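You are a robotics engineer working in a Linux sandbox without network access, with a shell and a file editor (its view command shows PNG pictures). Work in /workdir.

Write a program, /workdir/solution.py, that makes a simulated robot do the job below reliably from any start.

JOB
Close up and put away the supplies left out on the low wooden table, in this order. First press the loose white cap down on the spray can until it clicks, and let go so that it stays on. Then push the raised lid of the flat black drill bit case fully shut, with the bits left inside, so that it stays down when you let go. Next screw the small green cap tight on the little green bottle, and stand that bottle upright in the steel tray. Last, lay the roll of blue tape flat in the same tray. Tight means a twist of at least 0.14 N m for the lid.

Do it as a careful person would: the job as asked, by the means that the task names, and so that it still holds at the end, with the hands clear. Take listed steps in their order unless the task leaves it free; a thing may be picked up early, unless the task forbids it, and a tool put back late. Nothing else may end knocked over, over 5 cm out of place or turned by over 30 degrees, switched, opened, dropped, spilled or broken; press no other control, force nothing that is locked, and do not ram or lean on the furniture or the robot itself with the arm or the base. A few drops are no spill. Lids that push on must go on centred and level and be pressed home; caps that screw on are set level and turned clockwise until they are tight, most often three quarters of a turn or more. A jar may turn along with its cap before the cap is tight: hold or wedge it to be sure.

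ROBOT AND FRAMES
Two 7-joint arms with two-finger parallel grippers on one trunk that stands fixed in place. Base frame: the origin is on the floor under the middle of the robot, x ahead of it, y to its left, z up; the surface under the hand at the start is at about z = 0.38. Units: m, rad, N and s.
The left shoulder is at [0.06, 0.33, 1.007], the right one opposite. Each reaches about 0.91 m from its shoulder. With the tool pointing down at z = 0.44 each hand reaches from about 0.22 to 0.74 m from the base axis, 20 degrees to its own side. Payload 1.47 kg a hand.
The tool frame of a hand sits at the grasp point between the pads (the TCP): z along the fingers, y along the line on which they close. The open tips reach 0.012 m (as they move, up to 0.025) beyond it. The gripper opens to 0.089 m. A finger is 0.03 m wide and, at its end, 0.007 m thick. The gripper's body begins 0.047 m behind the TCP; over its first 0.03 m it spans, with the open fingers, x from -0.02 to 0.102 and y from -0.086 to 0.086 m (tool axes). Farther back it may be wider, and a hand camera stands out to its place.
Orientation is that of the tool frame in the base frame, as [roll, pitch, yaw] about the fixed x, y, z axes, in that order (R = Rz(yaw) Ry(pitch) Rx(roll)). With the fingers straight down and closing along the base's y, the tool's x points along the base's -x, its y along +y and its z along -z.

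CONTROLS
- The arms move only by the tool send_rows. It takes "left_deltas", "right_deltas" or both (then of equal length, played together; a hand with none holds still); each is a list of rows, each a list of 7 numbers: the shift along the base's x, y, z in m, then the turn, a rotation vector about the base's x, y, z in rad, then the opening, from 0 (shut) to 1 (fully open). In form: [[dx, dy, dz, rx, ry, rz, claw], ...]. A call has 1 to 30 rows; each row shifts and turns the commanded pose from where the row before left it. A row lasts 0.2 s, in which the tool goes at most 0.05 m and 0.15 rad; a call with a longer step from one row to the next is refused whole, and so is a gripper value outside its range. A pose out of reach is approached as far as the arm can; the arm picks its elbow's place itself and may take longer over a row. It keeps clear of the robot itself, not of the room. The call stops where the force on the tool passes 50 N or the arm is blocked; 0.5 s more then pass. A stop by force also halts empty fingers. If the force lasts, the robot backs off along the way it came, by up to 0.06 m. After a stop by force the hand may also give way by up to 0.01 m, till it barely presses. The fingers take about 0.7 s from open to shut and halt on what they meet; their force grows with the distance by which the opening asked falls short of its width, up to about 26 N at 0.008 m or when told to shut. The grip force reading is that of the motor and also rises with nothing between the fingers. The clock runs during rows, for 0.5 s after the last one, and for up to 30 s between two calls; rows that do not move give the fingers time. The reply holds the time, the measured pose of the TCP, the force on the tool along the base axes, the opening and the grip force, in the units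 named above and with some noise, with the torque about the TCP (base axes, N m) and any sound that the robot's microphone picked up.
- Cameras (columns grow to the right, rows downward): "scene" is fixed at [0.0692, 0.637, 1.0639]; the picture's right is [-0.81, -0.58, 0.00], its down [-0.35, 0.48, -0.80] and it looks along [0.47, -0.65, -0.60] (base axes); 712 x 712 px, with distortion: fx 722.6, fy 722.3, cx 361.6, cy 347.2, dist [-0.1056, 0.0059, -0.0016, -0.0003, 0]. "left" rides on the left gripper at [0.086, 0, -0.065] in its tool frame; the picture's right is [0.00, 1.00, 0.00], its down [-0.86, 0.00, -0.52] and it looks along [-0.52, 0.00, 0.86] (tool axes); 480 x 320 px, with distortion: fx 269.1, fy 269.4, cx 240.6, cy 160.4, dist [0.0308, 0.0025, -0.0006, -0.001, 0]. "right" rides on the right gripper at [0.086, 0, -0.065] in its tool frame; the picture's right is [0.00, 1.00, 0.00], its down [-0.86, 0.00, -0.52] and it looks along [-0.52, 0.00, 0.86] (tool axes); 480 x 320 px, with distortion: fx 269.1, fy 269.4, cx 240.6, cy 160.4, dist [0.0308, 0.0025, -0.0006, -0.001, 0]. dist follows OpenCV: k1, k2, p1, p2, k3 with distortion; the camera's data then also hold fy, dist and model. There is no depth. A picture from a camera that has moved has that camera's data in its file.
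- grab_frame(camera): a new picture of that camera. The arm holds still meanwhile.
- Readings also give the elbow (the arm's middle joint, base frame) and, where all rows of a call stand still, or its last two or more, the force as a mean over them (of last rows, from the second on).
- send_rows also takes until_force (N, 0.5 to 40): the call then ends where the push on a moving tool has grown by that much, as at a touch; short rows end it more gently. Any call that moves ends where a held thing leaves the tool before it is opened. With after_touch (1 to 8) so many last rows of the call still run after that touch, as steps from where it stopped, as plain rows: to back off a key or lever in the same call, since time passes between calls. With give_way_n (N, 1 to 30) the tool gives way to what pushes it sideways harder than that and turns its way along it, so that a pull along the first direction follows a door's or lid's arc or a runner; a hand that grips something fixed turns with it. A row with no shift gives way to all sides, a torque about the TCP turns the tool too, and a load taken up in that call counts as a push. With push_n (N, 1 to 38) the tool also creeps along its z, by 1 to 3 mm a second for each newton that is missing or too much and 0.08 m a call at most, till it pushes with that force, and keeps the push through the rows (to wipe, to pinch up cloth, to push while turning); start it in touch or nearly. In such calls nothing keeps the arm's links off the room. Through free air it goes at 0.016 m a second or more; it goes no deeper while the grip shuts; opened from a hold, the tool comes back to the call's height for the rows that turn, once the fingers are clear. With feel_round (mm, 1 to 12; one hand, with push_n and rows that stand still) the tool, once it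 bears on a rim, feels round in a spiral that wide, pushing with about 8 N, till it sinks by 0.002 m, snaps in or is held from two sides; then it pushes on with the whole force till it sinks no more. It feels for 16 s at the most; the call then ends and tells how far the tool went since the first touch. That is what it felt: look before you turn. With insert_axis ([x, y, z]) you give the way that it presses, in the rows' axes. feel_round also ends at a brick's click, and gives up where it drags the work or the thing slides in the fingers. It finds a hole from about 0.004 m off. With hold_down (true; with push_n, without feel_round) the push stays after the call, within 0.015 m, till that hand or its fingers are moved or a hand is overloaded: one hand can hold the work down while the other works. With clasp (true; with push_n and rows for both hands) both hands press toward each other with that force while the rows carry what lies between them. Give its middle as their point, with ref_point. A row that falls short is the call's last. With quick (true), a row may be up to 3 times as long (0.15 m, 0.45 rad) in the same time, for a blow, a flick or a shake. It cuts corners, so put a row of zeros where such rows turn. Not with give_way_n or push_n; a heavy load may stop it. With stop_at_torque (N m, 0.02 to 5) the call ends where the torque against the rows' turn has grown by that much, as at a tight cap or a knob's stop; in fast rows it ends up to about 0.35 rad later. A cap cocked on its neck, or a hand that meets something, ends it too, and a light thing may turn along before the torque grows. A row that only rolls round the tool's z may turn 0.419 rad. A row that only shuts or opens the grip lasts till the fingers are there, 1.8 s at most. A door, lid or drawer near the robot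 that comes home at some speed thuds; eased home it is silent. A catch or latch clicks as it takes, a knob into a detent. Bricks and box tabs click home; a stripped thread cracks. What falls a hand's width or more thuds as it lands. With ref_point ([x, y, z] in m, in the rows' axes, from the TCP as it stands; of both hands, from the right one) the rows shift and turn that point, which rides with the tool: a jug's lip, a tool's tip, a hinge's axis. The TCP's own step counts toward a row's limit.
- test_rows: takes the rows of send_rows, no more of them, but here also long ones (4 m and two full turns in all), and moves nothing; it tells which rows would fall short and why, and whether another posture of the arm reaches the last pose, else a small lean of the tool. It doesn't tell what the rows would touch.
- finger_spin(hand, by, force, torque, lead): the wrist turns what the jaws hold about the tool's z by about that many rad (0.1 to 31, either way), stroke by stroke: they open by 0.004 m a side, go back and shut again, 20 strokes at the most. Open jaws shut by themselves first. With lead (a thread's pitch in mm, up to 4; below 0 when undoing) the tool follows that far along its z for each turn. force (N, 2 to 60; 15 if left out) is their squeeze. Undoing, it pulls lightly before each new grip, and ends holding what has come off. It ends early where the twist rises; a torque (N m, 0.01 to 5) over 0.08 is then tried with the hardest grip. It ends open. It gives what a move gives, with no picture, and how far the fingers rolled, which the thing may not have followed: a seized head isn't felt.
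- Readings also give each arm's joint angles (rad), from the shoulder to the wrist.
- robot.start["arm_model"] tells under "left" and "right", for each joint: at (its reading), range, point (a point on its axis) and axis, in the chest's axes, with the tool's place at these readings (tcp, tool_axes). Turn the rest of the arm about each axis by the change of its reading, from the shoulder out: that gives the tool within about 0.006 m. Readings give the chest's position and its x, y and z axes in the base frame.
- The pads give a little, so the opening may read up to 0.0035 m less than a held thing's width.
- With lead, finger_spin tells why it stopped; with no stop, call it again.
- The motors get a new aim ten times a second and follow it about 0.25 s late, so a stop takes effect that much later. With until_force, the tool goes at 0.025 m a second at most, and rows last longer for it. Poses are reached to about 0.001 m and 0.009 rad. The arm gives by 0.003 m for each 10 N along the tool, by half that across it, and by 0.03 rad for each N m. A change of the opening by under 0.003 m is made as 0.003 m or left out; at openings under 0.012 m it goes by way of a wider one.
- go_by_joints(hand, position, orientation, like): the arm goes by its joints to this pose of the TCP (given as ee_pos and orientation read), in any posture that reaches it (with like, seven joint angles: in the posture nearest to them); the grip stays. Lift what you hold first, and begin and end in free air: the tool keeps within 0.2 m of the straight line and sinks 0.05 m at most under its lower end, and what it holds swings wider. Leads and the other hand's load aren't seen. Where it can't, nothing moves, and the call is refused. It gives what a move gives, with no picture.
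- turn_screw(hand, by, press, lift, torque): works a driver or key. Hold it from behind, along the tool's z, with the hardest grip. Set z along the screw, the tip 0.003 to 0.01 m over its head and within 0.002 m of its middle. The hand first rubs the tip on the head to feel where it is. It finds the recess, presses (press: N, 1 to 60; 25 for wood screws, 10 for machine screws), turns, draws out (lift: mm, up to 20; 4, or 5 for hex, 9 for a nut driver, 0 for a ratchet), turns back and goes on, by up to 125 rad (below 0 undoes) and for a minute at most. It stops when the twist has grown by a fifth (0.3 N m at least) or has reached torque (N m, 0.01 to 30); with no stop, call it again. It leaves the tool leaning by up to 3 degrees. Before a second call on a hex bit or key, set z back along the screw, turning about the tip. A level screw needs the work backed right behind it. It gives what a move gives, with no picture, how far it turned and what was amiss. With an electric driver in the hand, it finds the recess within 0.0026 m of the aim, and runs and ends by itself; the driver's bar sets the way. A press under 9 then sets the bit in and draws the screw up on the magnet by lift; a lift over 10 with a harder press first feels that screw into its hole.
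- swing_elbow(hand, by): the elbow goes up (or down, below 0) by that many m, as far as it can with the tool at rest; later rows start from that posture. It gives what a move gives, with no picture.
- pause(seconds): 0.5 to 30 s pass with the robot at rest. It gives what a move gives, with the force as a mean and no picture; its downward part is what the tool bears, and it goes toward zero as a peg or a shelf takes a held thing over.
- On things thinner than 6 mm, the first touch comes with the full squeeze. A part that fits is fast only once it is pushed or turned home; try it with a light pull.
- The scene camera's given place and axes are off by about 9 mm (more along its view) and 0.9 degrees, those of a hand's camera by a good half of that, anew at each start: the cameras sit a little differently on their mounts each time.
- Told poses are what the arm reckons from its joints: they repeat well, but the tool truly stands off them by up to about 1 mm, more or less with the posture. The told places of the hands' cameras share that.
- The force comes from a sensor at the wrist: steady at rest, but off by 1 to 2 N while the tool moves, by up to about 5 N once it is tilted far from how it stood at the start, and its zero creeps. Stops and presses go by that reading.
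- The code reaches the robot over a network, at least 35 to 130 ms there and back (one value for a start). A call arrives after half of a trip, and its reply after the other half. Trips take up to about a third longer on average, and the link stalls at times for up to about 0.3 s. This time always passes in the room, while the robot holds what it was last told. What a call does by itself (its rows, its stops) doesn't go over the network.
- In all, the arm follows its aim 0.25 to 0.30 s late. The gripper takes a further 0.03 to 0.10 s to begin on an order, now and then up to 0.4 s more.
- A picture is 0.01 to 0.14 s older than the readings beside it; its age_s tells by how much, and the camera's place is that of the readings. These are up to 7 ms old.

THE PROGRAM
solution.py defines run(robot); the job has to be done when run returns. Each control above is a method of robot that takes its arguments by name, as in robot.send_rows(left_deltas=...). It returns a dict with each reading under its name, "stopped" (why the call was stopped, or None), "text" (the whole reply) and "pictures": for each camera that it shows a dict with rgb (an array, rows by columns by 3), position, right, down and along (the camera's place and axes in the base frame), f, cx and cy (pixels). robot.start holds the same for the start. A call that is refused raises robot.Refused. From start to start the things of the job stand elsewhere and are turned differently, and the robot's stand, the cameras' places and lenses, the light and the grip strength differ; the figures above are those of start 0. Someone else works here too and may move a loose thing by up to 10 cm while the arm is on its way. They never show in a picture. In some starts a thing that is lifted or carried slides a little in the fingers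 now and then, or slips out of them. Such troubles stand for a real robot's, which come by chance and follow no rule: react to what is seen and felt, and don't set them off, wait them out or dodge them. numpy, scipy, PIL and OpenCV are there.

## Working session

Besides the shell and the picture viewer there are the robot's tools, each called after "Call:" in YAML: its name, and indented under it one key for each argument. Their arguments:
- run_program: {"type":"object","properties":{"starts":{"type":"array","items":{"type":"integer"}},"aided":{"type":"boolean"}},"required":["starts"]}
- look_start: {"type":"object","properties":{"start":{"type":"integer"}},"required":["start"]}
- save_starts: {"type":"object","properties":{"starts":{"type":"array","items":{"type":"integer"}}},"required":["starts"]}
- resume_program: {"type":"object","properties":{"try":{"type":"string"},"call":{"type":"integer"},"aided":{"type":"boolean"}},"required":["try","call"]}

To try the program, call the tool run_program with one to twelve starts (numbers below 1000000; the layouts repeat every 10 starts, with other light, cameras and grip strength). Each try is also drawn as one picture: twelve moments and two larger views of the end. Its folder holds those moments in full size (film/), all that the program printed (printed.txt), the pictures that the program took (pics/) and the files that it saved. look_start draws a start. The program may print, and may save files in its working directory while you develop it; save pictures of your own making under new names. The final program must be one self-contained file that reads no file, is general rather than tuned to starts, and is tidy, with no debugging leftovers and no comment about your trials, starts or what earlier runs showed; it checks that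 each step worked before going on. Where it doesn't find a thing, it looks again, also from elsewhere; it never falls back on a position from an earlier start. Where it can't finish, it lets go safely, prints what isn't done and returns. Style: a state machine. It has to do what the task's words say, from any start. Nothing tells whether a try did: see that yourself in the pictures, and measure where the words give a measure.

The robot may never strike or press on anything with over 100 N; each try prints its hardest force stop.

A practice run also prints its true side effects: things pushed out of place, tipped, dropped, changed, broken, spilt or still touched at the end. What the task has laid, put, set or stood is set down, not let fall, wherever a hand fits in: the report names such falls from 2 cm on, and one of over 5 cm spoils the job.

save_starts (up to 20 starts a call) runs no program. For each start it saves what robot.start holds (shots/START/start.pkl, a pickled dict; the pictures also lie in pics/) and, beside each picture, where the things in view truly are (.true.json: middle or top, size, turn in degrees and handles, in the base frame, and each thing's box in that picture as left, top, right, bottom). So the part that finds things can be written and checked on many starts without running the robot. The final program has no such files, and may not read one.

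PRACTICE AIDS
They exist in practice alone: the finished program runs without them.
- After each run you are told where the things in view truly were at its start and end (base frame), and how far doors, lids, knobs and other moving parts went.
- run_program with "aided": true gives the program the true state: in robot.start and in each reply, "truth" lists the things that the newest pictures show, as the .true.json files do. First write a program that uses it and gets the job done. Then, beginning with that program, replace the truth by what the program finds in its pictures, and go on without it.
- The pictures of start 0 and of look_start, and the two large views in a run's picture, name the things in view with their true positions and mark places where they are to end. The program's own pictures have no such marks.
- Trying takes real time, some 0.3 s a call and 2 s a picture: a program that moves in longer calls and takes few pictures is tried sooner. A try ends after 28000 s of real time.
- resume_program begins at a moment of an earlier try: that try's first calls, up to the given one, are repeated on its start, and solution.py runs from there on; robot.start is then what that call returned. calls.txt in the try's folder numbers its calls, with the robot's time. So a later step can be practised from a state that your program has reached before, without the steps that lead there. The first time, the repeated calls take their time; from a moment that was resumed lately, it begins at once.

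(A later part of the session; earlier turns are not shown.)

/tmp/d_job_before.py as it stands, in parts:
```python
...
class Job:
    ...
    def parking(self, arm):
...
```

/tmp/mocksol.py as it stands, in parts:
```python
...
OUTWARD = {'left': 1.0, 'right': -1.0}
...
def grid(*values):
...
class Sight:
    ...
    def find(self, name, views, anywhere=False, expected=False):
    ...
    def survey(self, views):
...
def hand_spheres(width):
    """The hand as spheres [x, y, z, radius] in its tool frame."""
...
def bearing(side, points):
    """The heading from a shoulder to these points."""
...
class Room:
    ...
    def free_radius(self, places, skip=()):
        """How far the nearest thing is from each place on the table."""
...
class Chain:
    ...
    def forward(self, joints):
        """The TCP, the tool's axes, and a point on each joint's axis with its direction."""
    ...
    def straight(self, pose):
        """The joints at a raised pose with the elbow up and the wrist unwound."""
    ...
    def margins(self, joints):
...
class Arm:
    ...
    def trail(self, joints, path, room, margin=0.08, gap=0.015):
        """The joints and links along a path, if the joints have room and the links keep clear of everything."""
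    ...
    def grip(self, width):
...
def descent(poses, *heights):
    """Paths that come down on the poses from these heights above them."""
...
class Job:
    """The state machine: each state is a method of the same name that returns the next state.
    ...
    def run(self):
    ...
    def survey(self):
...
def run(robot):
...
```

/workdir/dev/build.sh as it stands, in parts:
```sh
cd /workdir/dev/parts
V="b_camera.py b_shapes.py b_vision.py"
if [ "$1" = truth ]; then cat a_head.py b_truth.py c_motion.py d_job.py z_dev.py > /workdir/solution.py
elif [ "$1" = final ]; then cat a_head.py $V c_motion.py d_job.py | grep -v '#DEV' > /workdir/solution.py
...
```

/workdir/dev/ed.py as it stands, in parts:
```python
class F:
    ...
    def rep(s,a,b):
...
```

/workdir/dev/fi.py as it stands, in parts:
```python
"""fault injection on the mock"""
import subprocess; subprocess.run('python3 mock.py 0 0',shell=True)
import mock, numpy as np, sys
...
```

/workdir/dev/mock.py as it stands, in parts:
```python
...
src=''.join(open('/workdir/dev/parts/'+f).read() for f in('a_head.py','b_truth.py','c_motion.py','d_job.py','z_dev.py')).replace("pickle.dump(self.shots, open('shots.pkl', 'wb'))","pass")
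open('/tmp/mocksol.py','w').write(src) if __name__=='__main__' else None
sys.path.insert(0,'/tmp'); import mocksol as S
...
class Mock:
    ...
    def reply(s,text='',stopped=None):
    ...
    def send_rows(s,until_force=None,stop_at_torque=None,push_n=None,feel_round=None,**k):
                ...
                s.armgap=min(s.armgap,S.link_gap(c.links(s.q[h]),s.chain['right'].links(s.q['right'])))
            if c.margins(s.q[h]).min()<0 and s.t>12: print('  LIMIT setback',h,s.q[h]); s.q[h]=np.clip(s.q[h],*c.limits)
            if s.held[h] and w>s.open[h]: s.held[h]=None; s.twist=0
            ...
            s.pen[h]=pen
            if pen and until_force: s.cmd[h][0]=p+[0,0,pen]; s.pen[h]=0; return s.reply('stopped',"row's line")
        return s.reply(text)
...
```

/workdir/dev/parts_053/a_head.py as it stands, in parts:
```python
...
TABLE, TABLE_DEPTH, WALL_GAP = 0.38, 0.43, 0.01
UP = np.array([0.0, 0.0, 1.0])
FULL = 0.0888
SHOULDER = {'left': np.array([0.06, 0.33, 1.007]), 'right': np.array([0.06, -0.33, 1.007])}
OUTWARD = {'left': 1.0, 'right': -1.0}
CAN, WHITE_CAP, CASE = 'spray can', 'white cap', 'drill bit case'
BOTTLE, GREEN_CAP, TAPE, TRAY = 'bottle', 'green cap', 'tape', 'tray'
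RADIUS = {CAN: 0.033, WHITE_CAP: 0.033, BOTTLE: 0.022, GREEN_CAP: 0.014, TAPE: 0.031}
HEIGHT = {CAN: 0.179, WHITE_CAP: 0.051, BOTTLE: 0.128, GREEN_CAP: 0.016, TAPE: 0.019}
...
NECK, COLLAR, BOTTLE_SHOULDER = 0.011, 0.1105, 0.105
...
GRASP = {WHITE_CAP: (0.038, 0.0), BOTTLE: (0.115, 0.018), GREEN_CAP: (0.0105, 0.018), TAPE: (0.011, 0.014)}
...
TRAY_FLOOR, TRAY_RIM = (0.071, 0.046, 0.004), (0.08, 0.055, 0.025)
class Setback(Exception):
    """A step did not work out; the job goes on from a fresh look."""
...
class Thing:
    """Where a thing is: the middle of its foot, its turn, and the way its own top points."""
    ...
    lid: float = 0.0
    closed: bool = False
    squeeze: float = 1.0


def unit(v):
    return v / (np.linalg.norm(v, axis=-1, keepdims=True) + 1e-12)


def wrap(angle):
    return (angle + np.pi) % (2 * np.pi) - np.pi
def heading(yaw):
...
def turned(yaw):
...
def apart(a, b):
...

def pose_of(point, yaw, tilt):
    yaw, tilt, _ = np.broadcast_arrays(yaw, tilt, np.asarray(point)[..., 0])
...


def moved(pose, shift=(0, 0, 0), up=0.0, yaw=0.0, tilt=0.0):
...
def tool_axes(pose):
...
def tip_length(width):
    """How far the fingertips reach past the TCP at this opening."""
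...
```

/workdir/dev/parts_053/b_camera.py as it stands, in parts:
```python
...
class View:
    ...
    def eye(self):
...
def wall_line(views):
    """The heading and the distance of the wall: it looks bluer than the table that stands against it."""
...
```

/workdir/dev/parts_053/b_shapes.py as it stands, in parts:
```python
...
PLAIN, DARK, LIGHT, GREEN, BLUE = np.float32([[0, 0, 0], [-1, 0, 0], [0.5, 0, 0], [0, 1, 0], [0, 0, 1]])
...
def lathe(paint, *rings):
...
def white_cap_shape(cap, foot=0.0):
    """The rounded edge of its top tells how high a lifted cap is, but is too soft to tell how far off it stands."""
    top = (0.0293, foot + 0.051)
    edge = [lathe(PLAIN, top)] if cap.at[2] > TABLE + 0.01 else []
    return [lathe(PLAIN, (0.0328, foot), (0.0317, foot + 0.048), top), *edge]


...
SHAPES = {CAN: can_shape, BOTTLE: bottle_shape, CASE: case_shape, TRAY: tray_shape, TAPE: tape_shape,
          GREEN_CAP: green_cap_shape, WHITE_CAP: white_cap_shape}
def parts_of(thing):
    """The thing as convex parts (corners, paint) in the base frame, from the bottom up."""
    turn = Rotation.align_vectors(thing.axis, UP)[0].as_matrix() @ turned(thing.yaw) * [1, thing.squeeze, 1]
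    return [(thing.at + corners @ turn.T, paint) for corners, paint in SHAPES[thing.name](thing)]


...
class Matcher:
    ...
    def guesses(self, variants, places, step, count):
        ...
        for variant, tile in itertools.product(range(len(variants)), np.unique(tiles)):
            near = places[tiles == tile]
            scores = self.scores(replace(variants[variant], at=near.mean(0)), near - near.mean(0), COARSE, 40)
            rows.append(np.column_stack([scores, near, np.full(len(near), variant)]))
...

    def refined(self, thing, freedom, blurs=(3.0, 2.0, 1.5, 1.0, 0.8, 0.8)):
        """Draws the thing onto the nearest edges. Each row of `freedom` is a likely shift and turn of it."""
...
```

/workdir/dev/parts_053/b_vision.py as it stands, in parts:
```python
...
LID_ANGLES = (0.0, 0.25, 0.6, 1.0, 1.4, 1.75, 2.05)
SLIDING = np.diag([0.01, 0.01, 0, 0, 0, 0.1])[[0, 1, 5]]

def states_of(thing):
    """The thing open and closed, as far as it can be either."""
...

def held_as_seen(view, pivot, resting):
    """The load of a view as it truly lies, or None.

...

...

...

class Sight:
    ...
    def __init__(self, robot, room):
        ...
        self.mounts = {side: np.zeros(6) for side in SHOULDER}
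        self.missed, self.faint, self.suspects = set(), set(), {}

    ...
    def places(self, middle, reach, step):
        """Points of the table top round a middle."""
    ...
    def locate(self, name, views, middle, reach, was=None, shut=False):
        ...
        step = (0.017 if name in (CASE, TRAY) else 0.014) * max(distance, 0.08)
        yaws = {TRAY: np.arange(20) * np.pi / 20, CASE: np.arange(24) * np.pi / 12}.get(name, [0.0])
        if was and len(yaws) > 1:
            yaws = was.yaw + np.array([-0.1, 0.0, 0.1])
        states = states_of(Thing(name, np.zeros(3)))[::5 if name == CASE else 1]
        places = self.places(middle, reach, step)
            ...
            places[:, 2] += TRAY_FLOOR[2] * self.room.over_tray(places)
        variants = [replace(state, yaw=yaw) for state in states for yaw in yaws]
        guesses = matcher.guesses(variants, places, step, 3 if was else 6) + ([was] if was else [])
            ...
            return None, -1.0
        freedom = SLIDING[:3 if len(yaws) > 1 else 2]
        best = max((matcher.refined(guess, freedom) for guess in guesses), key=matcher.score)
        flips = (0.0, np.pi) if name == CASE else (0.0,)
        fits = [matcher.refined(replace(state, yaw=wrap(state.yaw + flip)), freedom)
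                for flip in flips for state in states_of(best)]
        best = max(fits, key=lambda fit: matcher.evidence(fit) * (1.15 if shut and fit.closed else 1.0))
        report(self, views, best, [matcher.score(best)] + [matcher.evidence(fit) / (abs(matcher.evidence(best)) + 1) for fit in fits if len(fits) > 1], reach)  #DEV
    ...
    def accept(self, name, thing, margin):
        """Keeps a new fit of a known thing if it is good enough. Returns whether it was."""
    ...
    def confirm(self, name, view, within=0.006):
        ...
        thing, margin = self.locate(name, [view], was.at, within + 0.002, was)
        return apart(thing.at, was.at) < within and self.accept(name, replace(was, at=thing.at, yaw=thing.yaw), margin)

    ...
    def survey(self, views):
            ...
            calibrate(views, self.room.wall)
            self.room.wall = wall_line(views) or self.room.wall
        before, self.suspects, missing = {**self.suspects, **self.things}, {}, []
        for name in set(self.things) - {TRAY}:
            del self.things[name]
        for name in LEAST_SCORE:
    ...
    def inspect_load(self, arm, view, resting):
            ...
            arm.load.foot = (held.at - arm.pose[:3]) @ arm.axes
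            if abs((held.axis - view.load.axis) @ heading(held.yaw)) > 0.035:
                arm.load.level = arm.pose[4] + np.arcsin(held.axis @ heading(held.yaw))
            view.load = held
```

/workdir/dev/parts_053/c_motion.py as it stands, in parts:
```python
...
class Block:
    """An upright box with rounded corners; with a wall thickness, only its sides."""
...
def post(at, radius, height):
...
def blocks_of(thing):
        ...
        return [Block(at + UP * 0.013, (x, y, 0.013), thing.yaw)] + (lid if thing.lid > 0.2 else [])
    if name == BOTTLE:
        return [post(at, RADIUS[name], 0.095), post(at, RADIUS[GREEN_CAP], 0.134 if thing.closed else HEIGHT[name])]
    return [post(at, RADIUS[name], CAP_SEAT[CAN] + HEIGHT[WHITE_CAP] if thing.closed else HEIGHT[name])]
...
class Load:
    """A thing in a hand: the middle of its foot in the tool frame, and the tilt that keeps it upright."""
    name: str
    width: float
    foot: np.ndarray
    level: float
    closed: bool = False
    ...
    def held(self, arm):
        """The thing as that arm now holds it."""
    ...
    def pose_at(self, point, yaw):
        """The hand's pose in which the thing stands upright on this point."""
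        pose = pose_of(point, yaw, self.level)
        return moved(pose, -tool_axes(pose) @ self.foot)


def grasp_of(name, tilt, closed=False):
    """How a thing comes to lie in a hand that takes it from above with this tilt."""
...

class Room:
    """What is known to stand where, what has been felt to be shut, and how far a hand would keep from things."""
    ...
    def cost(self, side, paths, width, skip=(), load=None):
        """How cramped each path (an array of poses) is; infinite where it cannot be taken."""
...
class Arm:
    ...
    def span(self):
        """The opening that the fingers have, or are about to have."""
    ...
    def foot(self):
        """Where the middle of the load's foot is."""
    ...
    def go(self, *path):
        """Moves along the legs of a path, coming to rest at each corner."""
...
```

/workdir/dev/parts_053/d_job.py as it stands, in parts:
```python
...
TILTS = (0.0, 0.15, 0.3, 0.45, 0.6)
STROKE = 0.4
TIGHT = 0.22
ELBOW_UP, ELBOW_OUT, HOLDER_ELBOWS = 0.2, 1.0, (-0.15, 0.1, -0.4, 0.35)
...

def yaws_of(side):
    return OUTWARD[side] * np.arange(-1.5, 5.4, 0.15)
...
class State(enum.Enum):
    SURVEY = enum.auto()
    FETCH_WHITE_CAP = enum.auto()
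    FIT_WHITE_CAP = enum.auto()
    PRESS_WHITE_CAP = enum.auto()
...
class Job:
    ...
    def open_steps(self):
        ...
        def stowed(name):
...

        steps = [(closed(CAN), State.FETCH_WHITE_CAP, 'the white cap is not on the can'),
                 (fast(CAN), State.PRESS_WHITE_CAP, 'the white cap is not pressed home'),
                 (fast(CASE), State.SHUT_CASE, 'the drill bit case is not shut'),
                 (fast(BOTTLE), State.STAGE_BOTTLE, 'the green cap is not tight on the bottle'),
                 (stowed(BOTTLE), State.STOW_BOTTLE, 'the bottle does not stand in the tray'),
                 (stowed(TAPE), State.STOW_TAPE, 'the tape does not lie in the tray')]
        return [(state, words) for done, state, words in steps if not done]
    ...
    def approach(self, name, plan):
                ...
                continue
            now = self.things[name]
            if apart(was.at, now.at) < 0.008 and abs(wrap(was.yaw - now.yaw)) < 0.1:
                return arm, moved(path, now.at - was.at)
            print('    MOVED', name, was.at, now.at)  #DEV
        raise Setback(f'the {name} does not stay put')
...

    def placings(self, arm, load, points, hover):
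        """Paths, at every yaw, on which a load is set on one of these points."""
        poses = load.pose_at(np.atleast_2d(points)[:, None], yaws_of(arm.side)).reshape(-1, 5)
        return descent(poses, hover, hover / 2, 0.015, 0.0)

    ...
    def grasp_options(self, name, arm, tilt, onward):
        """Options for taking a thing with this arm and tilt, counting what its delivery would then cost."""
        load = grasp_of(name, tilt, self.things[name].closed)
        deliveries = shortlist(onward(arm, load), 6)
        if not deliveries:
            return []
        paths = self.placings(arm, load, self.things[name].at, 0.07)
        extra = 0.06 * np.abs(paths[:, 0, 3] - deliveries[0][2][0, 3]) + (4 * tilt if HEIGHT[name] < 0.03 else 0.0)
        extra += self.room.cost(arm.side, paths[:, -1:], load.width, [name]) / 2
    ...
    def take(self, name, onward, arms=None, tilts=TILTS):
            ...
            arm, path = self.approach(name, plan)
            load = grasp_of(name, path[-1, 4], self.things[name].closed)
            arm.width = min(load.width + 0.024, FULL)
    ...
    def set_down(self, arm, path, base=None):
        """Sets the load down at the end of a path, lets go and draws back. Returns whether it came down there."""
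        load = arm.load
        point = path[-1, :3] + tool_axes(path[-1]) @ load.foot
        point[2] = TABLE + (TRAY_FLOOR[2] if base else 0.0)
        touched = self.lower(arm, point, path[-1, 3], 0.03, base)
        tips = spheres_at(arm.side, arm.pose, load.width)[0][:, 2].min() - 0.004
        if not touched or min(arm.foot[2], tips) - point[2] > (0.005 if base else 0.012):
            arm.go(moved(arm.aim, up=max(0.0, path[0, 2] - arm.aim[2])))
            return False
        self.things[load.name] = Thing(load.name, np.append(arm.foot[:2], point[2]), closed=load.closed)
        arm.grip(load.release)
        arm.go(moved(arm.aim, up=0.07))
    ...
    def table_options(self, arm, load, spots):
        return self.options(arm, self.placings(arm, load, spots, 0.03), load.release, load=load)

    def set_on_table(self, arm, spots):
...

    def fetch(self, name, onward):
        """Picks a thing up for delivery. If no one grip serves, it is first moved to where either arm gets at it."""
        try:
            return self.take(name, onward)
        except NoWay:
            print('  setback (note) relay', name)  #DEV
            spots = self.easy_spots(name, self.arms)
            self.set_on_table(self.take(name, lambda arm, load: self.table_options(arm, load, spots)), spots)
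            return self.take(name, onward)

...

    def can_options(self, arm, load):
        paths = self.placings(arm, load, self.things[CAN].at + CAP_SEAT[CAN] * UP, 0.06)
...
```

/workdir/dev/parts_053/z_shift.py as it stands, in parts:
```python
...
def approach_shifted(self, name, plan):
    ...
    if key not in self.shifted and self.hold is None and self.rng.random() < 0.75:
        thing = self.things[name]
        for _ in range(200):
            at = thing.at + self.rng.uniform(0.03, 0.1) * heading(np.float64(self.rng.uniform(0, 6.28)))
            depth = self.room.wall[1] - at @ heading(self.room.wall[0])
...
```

```bash
cd /workdir/dev; cat ed.py; cat > p60.py <<'E'
from ed import F
f=F('a_head.py')
f.rep("UP = np.array([0.0, 0.0, 1.0])\n","UP = np.array([0.0, 0.0, 1.0])\nQUARTER = np.pi / 2\n")
f.rep("""    squeeze: float = 1.0

""","""    squeeze: float = 1.0

    @property
    def fallen(self):
        \"\"\"By how many quarter turns it has tipped over: 1 on its side, 2 on its head.\"\"\"
        return round(np.arccos(np.clip(self.axis[2], -1, 1)) / QUARTER)

""")
f.rep("""def pose_of(point, yaw, tilt):""",'''def foot_height(name, fallen):
    return (RADIUS, HEIGHT)[fallen - 1][name] if fallen else 0.0


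def posed(thing, fallen, yaw):
    """The thing on its place, turned to this heading and tipped over backward by so many quarter turns."""
    rise = foot_height(thing.name, fallen) - foot_height(thing.name, thing.fallen)
    axis = np.cos(fallen * QUARTER) * UP - np.sin(fallen * QUARTER) * heading(yaw)
    return replace(thing, at=thing.at + rise * UP, yaw=yaw, axis=axis)


def pose_of(point, yaw, tilt):''')

f=F('b_shapes.py')
f.rep('''    top = (0.0293, foot + 0.051)
    edge = [lathe(PLAIN, top)] if cap.at[2] > TABLE + 0.01 else []
    return [lathe(PLAIN, (0.0328, foot), (0.0317, foot + 0.048), top), *edge]''','''    rim, top = (0.0328, foot), (0.0293, foot + 0.051)
    edge = [lathe(PLAIN, rim if cap.fallen == 2 else top)] if cap.at[2] > TABLE + 0.01 else []
    return [lathe(PLAIN, rim, (0.0317, foot + 0.048), top), *edge]''')
f.rep('''    turn = Rotation.align_vectors(thing.axis, UP)[0].as_matrix() @ turned(thing.yaw) * [1, thing.squeeze, 1]
    return [(thing.at + corners @ turn.T, paint) for corners, paint in SHAPES[thing.name](thing)]''',
'''    ahead = unit(np.cross(heading(thing.yaw + QUARTER), thing.axis))
    axes = np.array([ahead, thing.squeeze * np.cross(thing.axis, ahead), thing.axis])
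    return [(thing.at + corners @ axes, paint) for corners, paint in SHAPES[thing.name](thing)]''')
f.rep('''            near = places[tiles == tile]
''','''            near = places[tiles == tile] + variants[variant].at
''')

f=F('b_vision.py')
f.rep('''def held_as_seen(''','''def end_for_end(thing):
    far = replace(thing, at=thing.at + HEIGHT[thing.name] * thing.axis * [1, 1, 0])
    return posed(far, 2 - thing.fallen, wrap(thing.yaw + np.pi * thing.fallen))


def held_as_seen(''')
f.rep("self.missed, self.faint, self.suspects = set(), set(), {}","self.missed, self.faint, self.dropped, self.suspects = set(), set(), set(), {}")
f.rep('''        yaws = {TRAY: np.arange(20) * np.pi / 20, CASE: np.arange(24) * np.pi / 12}.get(name, [0.0])
        if was and len(yaws) > 1:
            yaws = was.yaw + np.array([-0.1, 0.0, 0.1])
''','''        yaws = {TRAY: np.arange(20) * np.pi / 20, CASE: ALL_ROUND}.get(name, [0.0])
        if was and (len(yaws) > 1 or was.fallen == 1):
            yaws = was.yaw + np.array([-0.1, 0.0, 0.1])
        postures = [(was.fallen if was else 0, yaw) for yaw in yaws]
        if name in self.dropped and not was:
            postures += [(1, yaw) for yaw in ALL_ROUND]
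''')
f.rep("variants = [replace(state, yaw=yaw) for state in states for yaw in yaws]","variants = [posed(state, *posture) for state in states for posture in postures]")
f.rep("freedom = SLIDING[:3 if len(yaws) > 1 else 2]","freedom = SLIDING[:3 if len(postures) > 1 else 2]")
f.rep('''        flips = (0.0, np.pi) if name == CASE else (0.0,)
        fits = [matcher.refined(replace(state, yaw=wrap(state.yaw + flip)), freedom)
                for flip in flips for state in states_of(best)]
''','''        ways = [replace(best, yaw=wrap(best.yaw + flip)) for flip in ((0.0, np.pi) if name == CASE else (0.0,))]
        if name in self.dropped:
            ways.append(end_for_end(best))
        fits = [matcher.refined(state, freedom) for way in ways for state in states_of(way)]
''')
f.rep("SLIDING = np","ALL_ROUND = np.arange(24) * np.pi / 12\nSLIDING = np")
f.rep('''        return apart(thing.at, was.at) < within and self.accept(name, replace(was, at=thing.at, yaw=thing.yaw), margin)''',
'''        there = apart(thing.at, was.at) < within and thing.fallen == was.fallen
        return there and self.accept(name, replace(was, at=thing.at, yaw=thing.yaw, axis=thing.axis), margin)''')
f.rep('''            self.room.wall = wall_line(views) or self.room.wall
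''','''            self.room.wall = wall_line(views) or self.room.wall
        else:
            self.dropped |= {name for name in (WHITE_CAP, BOTTLE) if name in self.missed or name not in self.things}
''')
f.rep('''            if abs((held.axis - view.load.axis) @ heading(held.yaw)) > 0.035:
                arm.load.level = arm.pose[4] + np.arcsin(held.axis @ heading(held.yaw))
''','''            swing = np.cross(view.load.axis, held.axis) @ heading(held.yaw + QUARTER)
            if abs(swing) > 0.035:
                arm.load.level += np.arcsin(swing)
''')

f=F('c_motion.py')
f.rep('''    if name == BOTTLE:
        return [post(at''','''    if thing.fallen:
        radius, half = RADIUS[name], HEIGHT[name] / 2
        return [Block(at + half * thing.axis, (max(radius, half), radius, radius), thing.yaw)]
    if name == BOTTLE:
        return [post(at''')
f.rep('''    """A thing in a hand: the middle of its foot in the tool frame, and the tilt that keeps it upright."""
''','''    """A thing in a hand: the middle of its foot in the tool frame, and the tilt that keeps it upright.

    `fallen` says how it was lying when it was taken, and so how it is to be set down.
    """
''')
f.rep('''    closed: bool = False

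    @property
    def release''','''    closed: bool = False
    fallen: int = 0

    @property
    def release''')
f.rep('''        """The hand's pose in which the thing stands upright on this point."""
        pose = pose_of(point, yaw, self.level)
        return moved(pose, -tool_axes(pose) @ self.foot)
''','''        """The hand's pose in which the thing rests with its foot at this point."""
        pose = pose_of(point, yaw, self.level + self.fallen * QUARTER)
        return moved(pose, -tool_axes(pose) @ self.foot)

    def raised(self):
        """The load as it is to be set down a quarter turn nearer upright."""
        return replace(self, fallen=max(self.fallen - 1, 0))
''')
f.span("def grasp_of(","class Room:",'''def grasp_of(name, tilt, closed=False, fallen=0):
    """How a thing comes to lie in a hand that takes it from above with this tilt."""
    (height, depth), width, floor, corner = GRASP[name], 2 * RADIUS[name], 0.0, 0.015
    if name == BOTTLE:
        # On the closed bottle the fingertips go well past the cap's lower rim, where they could catch.
        width, floor = (2 * RADIUS[GREEN_CAP], BOTTLE_SHOULDER) if closed else (2 * NECK, COLLAR)
        corner = 0.012 if fallen else 0.008
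    level = tilt - fallen * QUARTER
    height = max(height, floor + 0.003 + (tip_length(width) - depth) * np.cos(level) + corner * abs(np.sin(level)))
    if fallen == 2:
        height = HEIGHT[name] - RADIUS[name]
    return Load(name, width, depth * UP - height * tool_axes(pose_of(UP, 0.0, level))[2], level, closed, fallen)


''')

f=F('d_job.py')
f.rep("STROKE = 0.4\n","LEAN = 0.65\nSTROKE = 0.4\n")
f.rep("    SURVEY = enum.auto()\n","    SURVEY = enum.auto()\n    SET_UPRIGHT = enum.auto()\n")
f.rep('''        steps = [(closed(CAN), State.FETCH_WHITE_CAP, 'the white cap is not on the can'),
''','''        steps = [(not thing.fallen, State.SET_UPRIGHT, f'the {name} has fallen over')
                 for name, thing in self.things.items()]
        steps += [(closed(CAN), State.FETCH_WHITE_CAP, 'the white cap is not on the can'),
''')
for s in ("(fast(CAN)","(fast(CASE)","(fast(BOTTLE)","(stowed(BOTTLE)","(stowed(TAPE)"):
    f.rep("                 "+s+", State","                  "+s+", State")
f.rep('''            now = self.things[name]
''','''            now = self.things[name]
            if now.fallen != was.fallen:
                raise Setback(f'the {name} does not lie as it seemed to')
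''')
f.rep('''    def placings(self, arm, load, points, hover):
        """Paths, at every yaw, on which a load is set on one of these points."""
        poses = load.pose_at(np.atleast_2d(points)[:, None], yaws_of(arm.side)).reshape(-1, 5)
''','''    def placings(self, arm, load, points, hover, yaws=None):
        """Paths, at every yaw or at these, on which a load is set on one of these points."""
        yaws = yaws_of(arm.side) if yaws is None else yaws
        poses = load.pose_at(np.atleast_2d(points)[:, None], yaws).reshape(-1, 5)
''')
f.rep('''        load = grasp_of(name, tilt, self.things[name].closed)
        deliveries''','''        thing = self.things[name]
        load = grasp_of(name, tilt, thing.closed, thing.fallen)
        deliveries''')
f.rep('''        paths = self.placings(arm, load, self.things[name].at, 0.07)
        extra = 0.06''','''        along = thing.yaw + 2 * np.pi * np.arange(-1, 2) if thing.fallen == 1 else None
        paths = self.placings(arm, load, thing.at, 0.07, along)
        extra = 0.06''')
f.rep("load = grasp_of(name, path[-1, 4], self.things[name].closed)","load = grasp_of(name, path[-1, 4], self.things[name].closed, self.things[name].fallen)")
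f.rep('''        load = arm.load
        point = path[-1, :3] + tool_axes(path[-1]) @ load.foot
        point[2] = TABLE + (TRAY_FLOOR[2] if base else 0.0)
        touched = self.lower(arm, point, path[-1, 3], 0.03, base)
''','''        load, yaw, floor = arm.load, path[-1, 3], TABLE + (TRAY_FLOOR[2] if base else 0.0)
        point = path[-1, :3] + tool_axes(path[-1]) @ load.foot
        point[2] = floor + foot_height(load.name, load.fallen)
        touched = self.lower(arm, point, yaw, 0.03, base)
''')
f.rep("min(arm.foot[2], tips) - point[2] > (0.005","min(arm.foot[2] - point[2], tips - floor) > (0.005")
f.rep('''        self.things[load.name] = Thing(load.name, np.append(arm.foot[:2], point[2]), closed=load.closed)
''','''        thing = Thing(load.name, np.append(arm.foot[:2], floor), closed=load.closed)
        self.things[load.name] = posed(thing, load.fallen, wrap(yaw) if load.fallen == 1 else 0.0)
''')
f.rep('''        return self.options(arm, self.placings(arm, load, spots, 0.03), load.release, load=load)
''','''        """Options for setting a load on the table. One that is still not upright has to be easy to take again."""
        points = spots + foot_height(load.name, load.fallen) * UP
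        paths, extra = self.placings(arm, load, points, 0.03), 0.0
        if load.fallen == 1:
            again = self.placings(arm, grasp_of(load.name, LEAN, load.closed, 1), points, 0.07)
            extra = self.room.cost(arm.side, again, FULL, [load.name])
        return self.options(arm, paths, load.release, extra=extra, load=load)
''')
f.rep("    def fetch(self, name, onward):","    def fetch(self, name, onward, tilts=TILTS):")
f.rep("""        try:
            return self.take(name, onward)""","""        try:
            return self.take(name, onward, tilts=tilts)""")
f.rep("""spots)), spots)
            return self.take(name, onward)""","""spots)), spots)
            return self.take(name, onward, tilts=tilts)""")
f.rep('''    def can_options(self, arm, load):''','''    def set_upright(self):
        """Takes a fallen thing with the hand leaning one way, and sets it down with the hand leaning the other."""
        name = next(name for name, thing in self.things.items() if thing.fallen)
        spots = np.concatenate([self.free_spots(name, near) for near in TURNING_PLACES])
        arm = self.fetch(name, lambda arm, load: self.table_options(arm, load.raised(), spots), [LEAN])
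        arm.go(moved(arm.aim, up=0.4 * HEIGHT[name]))
        arm.load = arm.load.raised()
        self.set_on_table(arm, spots)
        return self.next_step()

    def can_options(self, arm, load):''')
f.rep("def yaws_of(side):","TURNING_PLACES = ((0.42, 0.12), (0.5, 0.2), (0.42, 0.0), (0.33, -0.1))\n\n\ndef yaws_of(side):")
E
python3 p60.py && sh build.sh vision && echo ok
```

```text
class F:
    def __init__(s,n): s.p='/workdir/dev/parts/'+n; s.s=open(s.p).read()
    def rep(s,a,b):
        assert s.s.count(a)==1,(s.s.count(a),a); s.s=s.s.replace(a,b); open(s.p,'w').write(s.s)
    def span(s,a,b,new):
        i=s.s.index(a); j=s.s.index(b,i) if b else len(s.s); s.s=s.s[:i]+new+s.s[j:]; open(s.p,'w').write(s.s)
ok
```

```bash
cd /workdir/dev; cat > fall.py <<'E'
"""righting in the kinematic mock: python3 fall.py A B"""
import sys, subprocess
if __name__=='__main__': subprocess.run('python3 mock.py 0 0',shell=True)
import mock, numpy as np, io, contextlib, time
from dataclasses import replace
S=mock.S
class M(mock.Mock):
    def setup(s,thing): s.th=thing; s.grip=None; s.low=9; s.picks=0
    def send_rows(s,until_force=None,**k):
        if not hasattr(s,'th'): return super().send_rows(until_force=until_force,**k)
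        (key,rows),=k.items(); h=key[:-7]; s.t+=.5; name=s.th.name; H,R_=S.HEIGHT[name],S.RADIUS[name]
        for r in rows:
            s.t+=.2; p,R=s.cmd[h]; p=p+r[:3]; R=mock.Rot.from_rotvec(r[3:6]).as_matrix()@R; s.cmd[h]=[p,R]; w=r[6]*.0888; c=s.chain[h]
            for fr in (.25,.33,.5,1,1):
                x,Q,P,A=c.forward(s.q[h]); e=np.append(p-x,.3*mock.Rot.from_matrix(R@Q.T).as_rotvec())*fr; J=np.hstack([np.cross(A,x-P),.3*A])
                s.q[h]=s.q[h]+J@np.linalg.solve(J.T@J+1e-4*np.eye(6),e)
            if c.margins(s.q[h]).min()<0: print('  LIMIT setback',h,s.q[h])
            if s.grip and s.grip[0]==h and w>0:
                s.grip=None; f=s.th.fallen; yaw=np.arctan2(-s.th.axis[1],-s.th.axis[0]) if f==1 else 0.
                s.th=S.posed(S.Thing(name,np.append(s.th.at[:2],.38),closed=s.th.closed),f,yaw)
            if not(s.grip and s.grip[0]==h):
                s.open[h]=w
                if w==0:
                    s.grip=(h,(s.th.at-p)@R,s.th.axis@R); s.open[h]=.058 if name==S.WHITE_CAP else .028 if s.th.closed else .022; s.picks+=1
            if s.grip and s.grip[0]==h:
                s.th=replace(s.th,at=p+R@s.grip[1],axis=R@s.grip[2]); a=s.th.axis[2]
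                pen=.38-(s.th.at[2]+min(0,a*H)-R_*np.sqrt(max(0,1-a*a)))
                if pen>0 and until_force:
                    s.cmd[h][0]=p+[0,0,pen]; s.th.at[2]+=pen; return s.reply('stopped',"row's line")
                if pen>.001: print('  setback scrape %.3f'%pen)
            hs=S.hand_spheres(s.open[h]); s.low=min(s.low,((p+hs[:,:3]@R.T)[:,2]-hs[:,3]).min()-.38)
        return s.reply()
def one(seed):
    o=io.StringIO(); rng=np.random.default_rng(seed); kind=seed//10%3; res='FAIL'
    with contextlib.redirect_stdout(o):
        m=M(seed); job=S.Job(m); job.survey(); name=S.BOTTLE if kind==2 else S.WHITE_CAP
        was=job.things.pop(name); yaw,off=job.room.wall
        while True:
            mid=was.at+(job.things[S.TRAY if kind==2 else S.CAN].at-was.at)*rng.uniform(0,.7)+[*rng.normal(0,.06,2),0]; a=rng.uniform(-np.pi,np.pi)
            th=S.posed(S.Thing(name,mid+(kind>0)*S.HEIGHT[name]/2*S.heading(a),closed=kind==2 and seed%2==0),1 if kind else 2,a*(kind>0))
            pts=th.at+np.linspace(0,1,5)[:,None]*th.axis*S.HEIGHT[name]; pts[:,2]=.38
            if job.room.free_radius(pts).min()>S.RADIUS[name]+.008 and (off-pts@S.heading(yaw)<.41).all() and pts[:,0].min()>.25: break
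        m.setup(th); job.things[name]=th; sg=job.sight; find=sg.find
        def f(n,*a,**k):
            if n!=name: return find(n,*a,**k)
            job.things[n]=replace(m.th); return True
        sg.find=f; sg.inspect_load=lambda *a: None
        t0=time.process_time(); T0=m.t
        try:
            for _ in range(2):
                if job.things[name].fallen: print('STEP'); job.set_upright()
            res='ok' if m.th.fallen==0 else 'NOT'
        except S.Setback as e: print('  setback',e)
    txt=o.getvalue(); open(f'/tmp/fall{seed}.txt','w').write(txt)
    return f"{seed} {'inv lie bot'.split()[kind]} {res} at={th.at[:2].round(2)} wall={off-th.at@S.heading(yaw):.2f} yaw={S.wrap(th.yaw-yaw):.1f} picks={m.picks} t={m.t-T0:.0f} cpu={time.process_time()-t0:.0f} low={1000*m.low:.0f} "+' | '.join(l.strip()[8:] for l in txt.split('\n') if 'setback' in l)[:150]
if __name__=='__main__':
    from multiprocessing import Pool
    with Pool(2) as p:
        for r in p.imap(one,range(int(sys.argv[1]),int(sys.argv[2]))): print(r,flush=True)
E
OMP_NUM_THREADS=1 python3 fall.py 0 30
```

```text
0 inv FAIL at=[ 0.32 -0.23] wall=0.24 yaw=0.6 picks=1 t=20 cpu=57 low=9 (note) unwind place for the white cap | no clear way to the place for the white cap
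1 inv FAIL at=[ 0.41 -0.16] wall=0.20 yaw=0.6 picks=1 t=18 cpu=43 low=9 (note) unwind place for the white cap | no clear way to the place for the white cap
2 inv FAIL at=[ 0.31 -0.17] wall=0.30 yaw=0.6 picks=1 t=22 cpu=93 low=9 (note) unwind place for the white cap | no clear way to the place for the white cap
3 inv FAIL at=[ 0.27 -0.2 ] wall=0.24 yaw=0.6 picks=1 t=23 cpu=31 low=9 (note) unwind place for the white cap | no clear way to the place for the white cap
4 inv FAIL at=[ 0.4  -0.16] wall=0.18 yaw=0.6 picks=1 t=18 cpu=47 low=9 (note) unwind place for the white cap | no clear way to the place for the white cap
5 inv FAIL at=[ 0.3  -0.15] wall=0.27 yaw=0.6 picks=1 t=25 cpu=47 low=9 (note) unwind place for the white cap | no clear way to the place for the white cap
6 inv FAIL at=[ 0.47 -0.31] wall=0.07 yaw=0.6 picks=1 t=17 cpu=55 low=9 (note) unwind place for the white cap | no clear way to the place for the white cap
7 inv FAIL at=[ 0.38 -0.13] wall=0.19 yaw=0.6 picks=1 t=19 cpu=57 low=9 (note) unwind place for the white cap | no clear way to the place for the white cap
8 inv ok at=[ 0.27 -0.43] wall=0.28 yaw=0.6 picks=3 t=101 cpu=22 low=9 (note) unwind white cap | (note) relay white cap | (note) unwind place for the white cap
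9 inv FAIL at=[ 0.43 -0.31] wall=0.10 yaw=0.6 picks=1 t=18 cpu=55 low=9 (note) unwind place for the white cap | no clear way to the place for the white cap
10 lie ok at=[ 0.27 -0.44] wall=0.16 yaw=-1.6 picks=1 t=32 cpu=16 low=9 (note) unwind place for the white cap
11 lie FAIL at=[ 0.34 -0.18] wall=0.25 yaw=2.4 picks=0 t=7 cpu=3 low=366 (note) unwind white cap | (note) relay white cap | (note) unwind white cap | no clear way to the white cap
12 lie FAIL at=[ 0.28 -0.12] wall=0.35 yaw=2.9 picks=0 t=9 cpu=3 low=366 (note) unwind white cap | (note) relay white cap | (note) unwind white cap | no clear way to the white cap
13 lie ok at=[0.28 0.03] wall=0.36 yaw=-2.5 picks=1 t=31 cpu=25 low=9 (note) unwind place for the white cap
14 lie FAIL at=[ 0.34 -0.17] wall=0.23 yaw=2.8 picks=2 t=53 cpu=53 low=9 (note) unwind white cap | (note) relay white cap | (note) unwind place for the white cap | no clear way to the place for the white cap
15 lie FAIL at=[ 0.46 -0.17] wall=0.13 yaw=-2.3 picks=2 t=54 cpu=52 low=9 (note) unwind white cap | (note) relay white cap | (note) unwind place for the white cap | no clear way to the place for the white cap
16 lie ok at=[ 0.42 -0.12] wall=0.22 yaw=-0.4 picks=2 t=40 cpu=4 low=9 (note) unwind white cap | (note) relay white cap
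17 lie ok at=[ 0.31 -0.11] wall=0.26 yaw=2.1 picks=1 t=48 cpu=38 low=9 (note) unwind white cap | (note) unwind place for the white cap
18 lie FAIL at=[ 0.56 -0.37] wall=0.07 yaw=2.1 picks=0 t=8 cpu=3 low=366 (note) unwind white cap | (note) relay white cap | (note) unwind white cap | no clear way to the white cap
19 lie ok at=[ 0.38 -0.17] wall=0.22 yaw=-2.2 picks=2 t=53 cpu=5 low=9 (note) unwind white cap | (note) relay white cap
20 bot FAIL at=[ 0.55 -0.14] wall=0.09 yaw=-1.7 picks=0 t=8 cpu=2 low=366 (note) unwind bottle | (note) relay bottle | (note) unwind bottle | no clear way to the bottle
21 bot FAIL at=[0.67 0.07] wall=0.10 yaw=1.2 picks=0 t=7 cpu=2 low=366 (note) unwind bottle | (note) relay bottle | (note) unwind bottle | no clear way to the bottle
22 bot FAIL at=[0.6  0.17] wall=0.23 yaw=-2.2 picks=0 t=8 cpu=3 low=366 (note) unwind bottle | (note) relay bottle | (note) unwind bottle | no clear way to the bottle
23 bot ok at=[0.62 0.12] wall=0.12 yaw=-0.4 picks=1 t=40 cpu=16 low=9 (note) unwind place for the bottle
24 bot FAIL at=[0.62 0.02] wall=0.10 yaw=-0.6 picks=0 t=8 cpu=2 low=366 (note) unwind bottle | (note) relay bottle | (note) unwind bottle | no clear way to the bottle
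25 bot FAIL at=[0.68 0.22] wall=0.16 yaw=2.4 picks=0 t=9 cpu=3 low=366 (note) unwind bottle | (note) relay bottle | (note) unwind bottle | no clear way to the bottle
26 bot FAIL at=[ 0.67 -0.02] wall=0.06 yaw=-0.4 picks=0 t=8 cpu=3 low=366 (note) unwind bottle | (note) relay bottle | (note) unwind bottle | no clear way to the bottle
27 bot FAIL at=[0.58 0.18] wall=0.19 yaw=-2.9 picks=0 t=8 cpu=3 low=366 (note) unwind bottle | (note) relay bottle | (note) unwind bottle | no clear way to the bottle
28 bot FAIL at=[ 0.67 -0.04] wall=0.16 yaw=-2.9 picks=0 t=8 cpu=3 low=366 (note) unwind bottle | (note) relay bottle | (note) unwind bottle | no clear way to the bottle
29 bot FAIL at=[0.74 0.06] wall=0.05 yaw=-0.9 picks=0 t=8 cpu=3 low=366 (note) unwind bottle | (note) relay bottle | (note) unwind bottle | no clear way to the bottle
```

```bash
cd /workdir/dev; python3 t31.py -.5 -.6 -.7 -.92; cat > t32.py <<'E'
import mock, numpy as np, sys, io, contextlib
S=mock.S
def one(seed):
    with contextlib.redirect_stdout(io.StringIO()):
        m=mock.Mock(seed); job=S.Job(m); job.survey()
    job.things.pop(S.WHITE_CAP); out='%4d'%seed; rng=np.random.default_rng(0)
    spots=job.room.spots(.04); spots=spots[job.room.free_radius(spots)>.05]
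    for T in(-.6,-.75,-.92):
      for arm in job.arms:
        q=arm.chain.straight(arm.home); park=job.room.parking[arm.side]
        G=S.grid(range(len(spots)),np.arange(-.4,3.2,.3)); sp=spots[G[:,0].astype(int)]; tw=G[:,1]
        a=S.pose_of(sp+[0,0,.035],S.bearing(arm.side,sp)+S.OUTWARD[arm.side]*tw,T); P=S.descent(a,.07,0)
        c=job.room.cost(arm.side,P,.07); idx=np.flatnonzero(c<4); n=len(idx); idx=rng.permutation(idx)[:25]; good=[]
        for i in idx:
            t,_=arm.trail(q,[arm.home,park,S.moved(a[i],up=.2),a[i],S.moved(a[i],up=.225),park],job.room)
            if t is not None and abs(t[-1,4])<.6: good.append(tw[i])
        out+=' | %s%.2f %3d %2d/%2d %s'%(arm.side[0],T,n,len(good),len(idx),'%.1f-%.1f'%(min(good),max(good)) if good else '       ')
    return out
from multiprocessing import Pool
with Pool(2) as p:
    for r in p.imap(one,[*range(10),*range(1000,1008)]): print(r,flush=True)
E
OMP_NUM_THREADS=1 python3 t32.py
```

```text
left [-0.5, -0.6, -0.7, -0.92]
0.38  0.05 |77################bbbbbbbbb7jjjjj|777###############2222266227jjjjj|777#############2222222j777jjjjjj|        #######2227j7    5555    |
0.46  0.05 |7777#####################7jjjj###|       #################27jjjjjj |        ########222222222jjjjj   |          #####222222jj7jjjj     |
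0.46  0.15 |777########################2jjjjj|777################2#####27jjjjjj|77   ###########2222222666jjjjjjj|         ######222jj2jjjj5j555   |
0.54  0.20 |77   ####################7jj#####|       #################2jjjjjj  |         #######222222227jjjjj   |          #####22222jj7jjjjj     |
right [-0.5, -0.6, -0.7, -0.92]
0.30 -0.25 |7###bbbbbbbbbbj           55557jb|7##bbbbbbbb77j7           5555577|7##bbbbbbbb7777           5555555|7##bbb    7777             555555|
0.30 -0.10 |7##########bbbbb           6bb222|7#########bbbbbb            6j77j|7########bbbbbb22           5555j|777#####bbbbb7777            5555|
0.38 -0.25 |77bbbb   bbbbbbbbb22266666bbbbb22|77bb       bbbbbjj7j76jjjjjj7277j|777b        b777777755555555555jj|777         7777777   55555555555|
0.38 -0.15 |77####bbbbbbbbbbbbbbbbbbbb###222j|77####bbbbbbbbbb22222266666627jjj|777###bbbbbbbbb222j7726jjj6j7jjjj|777 bb      b77j7jj7   5555555555|
0.38 -0.05 |77##########bbbbbbbbbbbbbbb7jjjjj|777#######bbbbbbbb2222bbb222jjjjj|7777#####bbbbbbb22222266662jjjjjj|        bbbbbbb2227jj    55555   |
0.46 -0.15 |777bbb     bbbbbbbbbbb#####2jjjj#|7777b       bbbbbb22bbbbb27jjjjjj|77           bbb2222222662jjjjjjj|              7j27jjjjjj555555   |
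0.46 -0.05 |7777######bbbbbbbb#######7jjj####|       bbbbbbbbbbbbbb###27jjjjjj |           bbbbb222222222jjjjj   |             bb2222222j7jjjj     |
   0 | l-0.60 185 22/25 0.5-2.9 | r-0.60 349 10/25 -0.4-0.8 | l-0.75 164 12/25 1.1-2.3 | r-0.75 293 10/25 -0.1-0.8 | l-0.92 154 11/25 1.4-2.3 | r-0.92 228  6/25 -0.1-0.2
   1 | l-0.60 155 24/25 -0.1-2.9 | r-0.60 144 11/25 -0.4-2.3 | l-0.75 140 15/25 0.5-2.3 | r-0.75 114  3/25 -0.1-0.5 | l-0.92 117 13/25 1.1-2.3 | r-0.92 100  5/25 -0.1-0.8
   2 | l-0.60 188 24/25 0.5-2.9 | r-0.60 107 15/25 -0.4-1.7 | l-0.75 155 17/25 0.5-2.3 | r-0.75  84 15/25 -0.4-1.4 | l-0.92 138 20/25 1.1-2.3 | r-0.92  66 16/25 -0.4-1.1
   3 | l-0.60 192 20/25 -0.1-2.9 | r-0.60 137 12/25 -0.4-2.3 | l-0.75 173 19/25 0.2-2.3 | r-0.75 120  9/25 -0.4-1.1 | l-0.92 146 20/25 0.8-2.3 | r-0.92  99  4/25 -0.4-0.8
   4 | l-0.60  97 22/25 0.5-2.9 | r-0.60 119  2/25 -0.1-0.5 | l-0.75  90 16/25 0.8-2.3 | r-0.75 102  6/25 -0.1-0.5 | l-0.92  79 16/25 1.7-2.3 | r-0.92  85  4/25 -0.1-0.8
   5 | l-0.60  67 23/25 0.8-2.9 | r-0.60 147  1/25 0.5-0.5 | l-0.75  61 19/25 1.1-2.3 | r-0.75 123  6/25 -0.1-0.5 | l-0.92  60 16/25 1.1-2.3 | r-0.92 101  1/25 0.5-0.5
   6 | l-0.60 181 21/25 -0.1-2.9 | r-0.60 109 11/25 0.2-2.9 | l-0.75 161 17/25 0.2-2.3 | r-0.75  99  5/25 -0.1-2.0 | l-0.92 124 15/25 1.1-2.3 | r-0.92  77  1/25 -0.4--0.4
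   7 | l-0.60 140 24/25 0.2-2.9 | r-0.60  70 13/25 -0.4-1.1 | l-0.75 120 14/25 0.8-2.3 | r-0.75  60  6/25 -0.1-0.8 | l-0.92 109 17/25 1.4-2.3 | r-0.92  46  3/25 0.2-0.5
   8 | l-0.60  60 25/25 1.1-2.9 | r-0.60 201 18/25 -0.1-2.6 | l-0.75  51 13/25 1.4-2.3 | r-0.75 180 13/25 -0.1-2.3 | l-0.92  48 11/25 1.7-2.3 | r-0.92 156 12/25 0.5-2.0
   9 | l-0.60 129 23/25 1.1-2.9 | r-0.60 111  9/25 -0.4-1.4 | l-0.75 119 17/25 0.2-2.3 | r-0.75  94  9/25 -0.1-1.1 | l-0.92  99 10/25 1.1-2.3 | r-0.92  80  5/25 -0.4-0.8
1000 | l-0.60  77 25/25 0.2-2.9 | r-0.60  65  4/25 -0.4-0.2 | l-0.75  65 13/25 1.1-2.3 | r-0.75  54  2/25 -0.1-0.2 | l-0.92  60 13/25 1.4-2.3 | r-0.92  41  0/25        
1001 | l-0.60 167 23/25 0.2-2.9 | r-0.60 171 19/25 -0.4-2.9 | l-0.75 134 15/25 0.8-2.3 | r-0.75 142 14/25 -0.4-2.3 | l-0.92 118 12/25 1.4-2.3 | r-0.92 112 12/25 -0.4-1.4
1002 | l-0.60  69 25/25 1.4-2.9 | r-0.60  64 17/25 -0.4-2.9 | l-0.75  72 16/25 1.1-2.6 | r-0.75  45 16/25 -0.4-2.3 | l-0.92  59  8/25 1.7-2.3 | r-0.92  30  8/25 -0.4-0.2
1003 | l-0.60 137 23/25 -0.1-2.9 | r-0.60 119  5/25 -0.1-2.9 | l-0.75 110 19/25 0.8-2.3 | r-0.75  98  5/25 -0.1-2.3 | l-0.92  94 15/25 1.1-2.3 | r-0.92  75  1/25 0.8-0.8
1004 | l-0.60 124 21/25 0.2-2.9 | r-0.60  62 13/25 -0.4-2.9 | l-0.75 114 17/25 0.5-2.3 | r-0.75  56 12/25 -0.4-2.0 | l-0.92  88 19/25 0.8-2.3 | r-0.92  53  7/25 -0.1-1.7
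1005 | l-0.60 153 24/25 0.8-2.9 | r-0.60  95 12/25 -0.4-1.4 | l-0.75 137 18/25 1.4-2.3 | r-0.75  67 13/25 -0.1-1.1 | l-0.92 123 13/25 1.4-2.3 | r-0.92  41 14/25 -0.1-0.8
1006 | l-0.60 167 20/25 -0.1-2.9 | r-0.60 147  9/25 -0.1-2.3 | l-0.75 155 19/25 0.2-2.3 | r-0.75 135  7/25 -0.4-1.1 | l-0.92 132 15/25 1.1-2.3 | r-0.92 111  2/25 0.5-0.8
1007 | l-0.60  62 25/25 1.4-2.9 | r-0.60 197 17/25 -0.4-2.9 | l-0.75  60 11/25 1.7-2.3 | r-0.75 171 12/25 -0.1-2.3 | l-0.92  52  8/25 1.7-2.3 | r-0.92 147 11/25 -0.4-2.3
```

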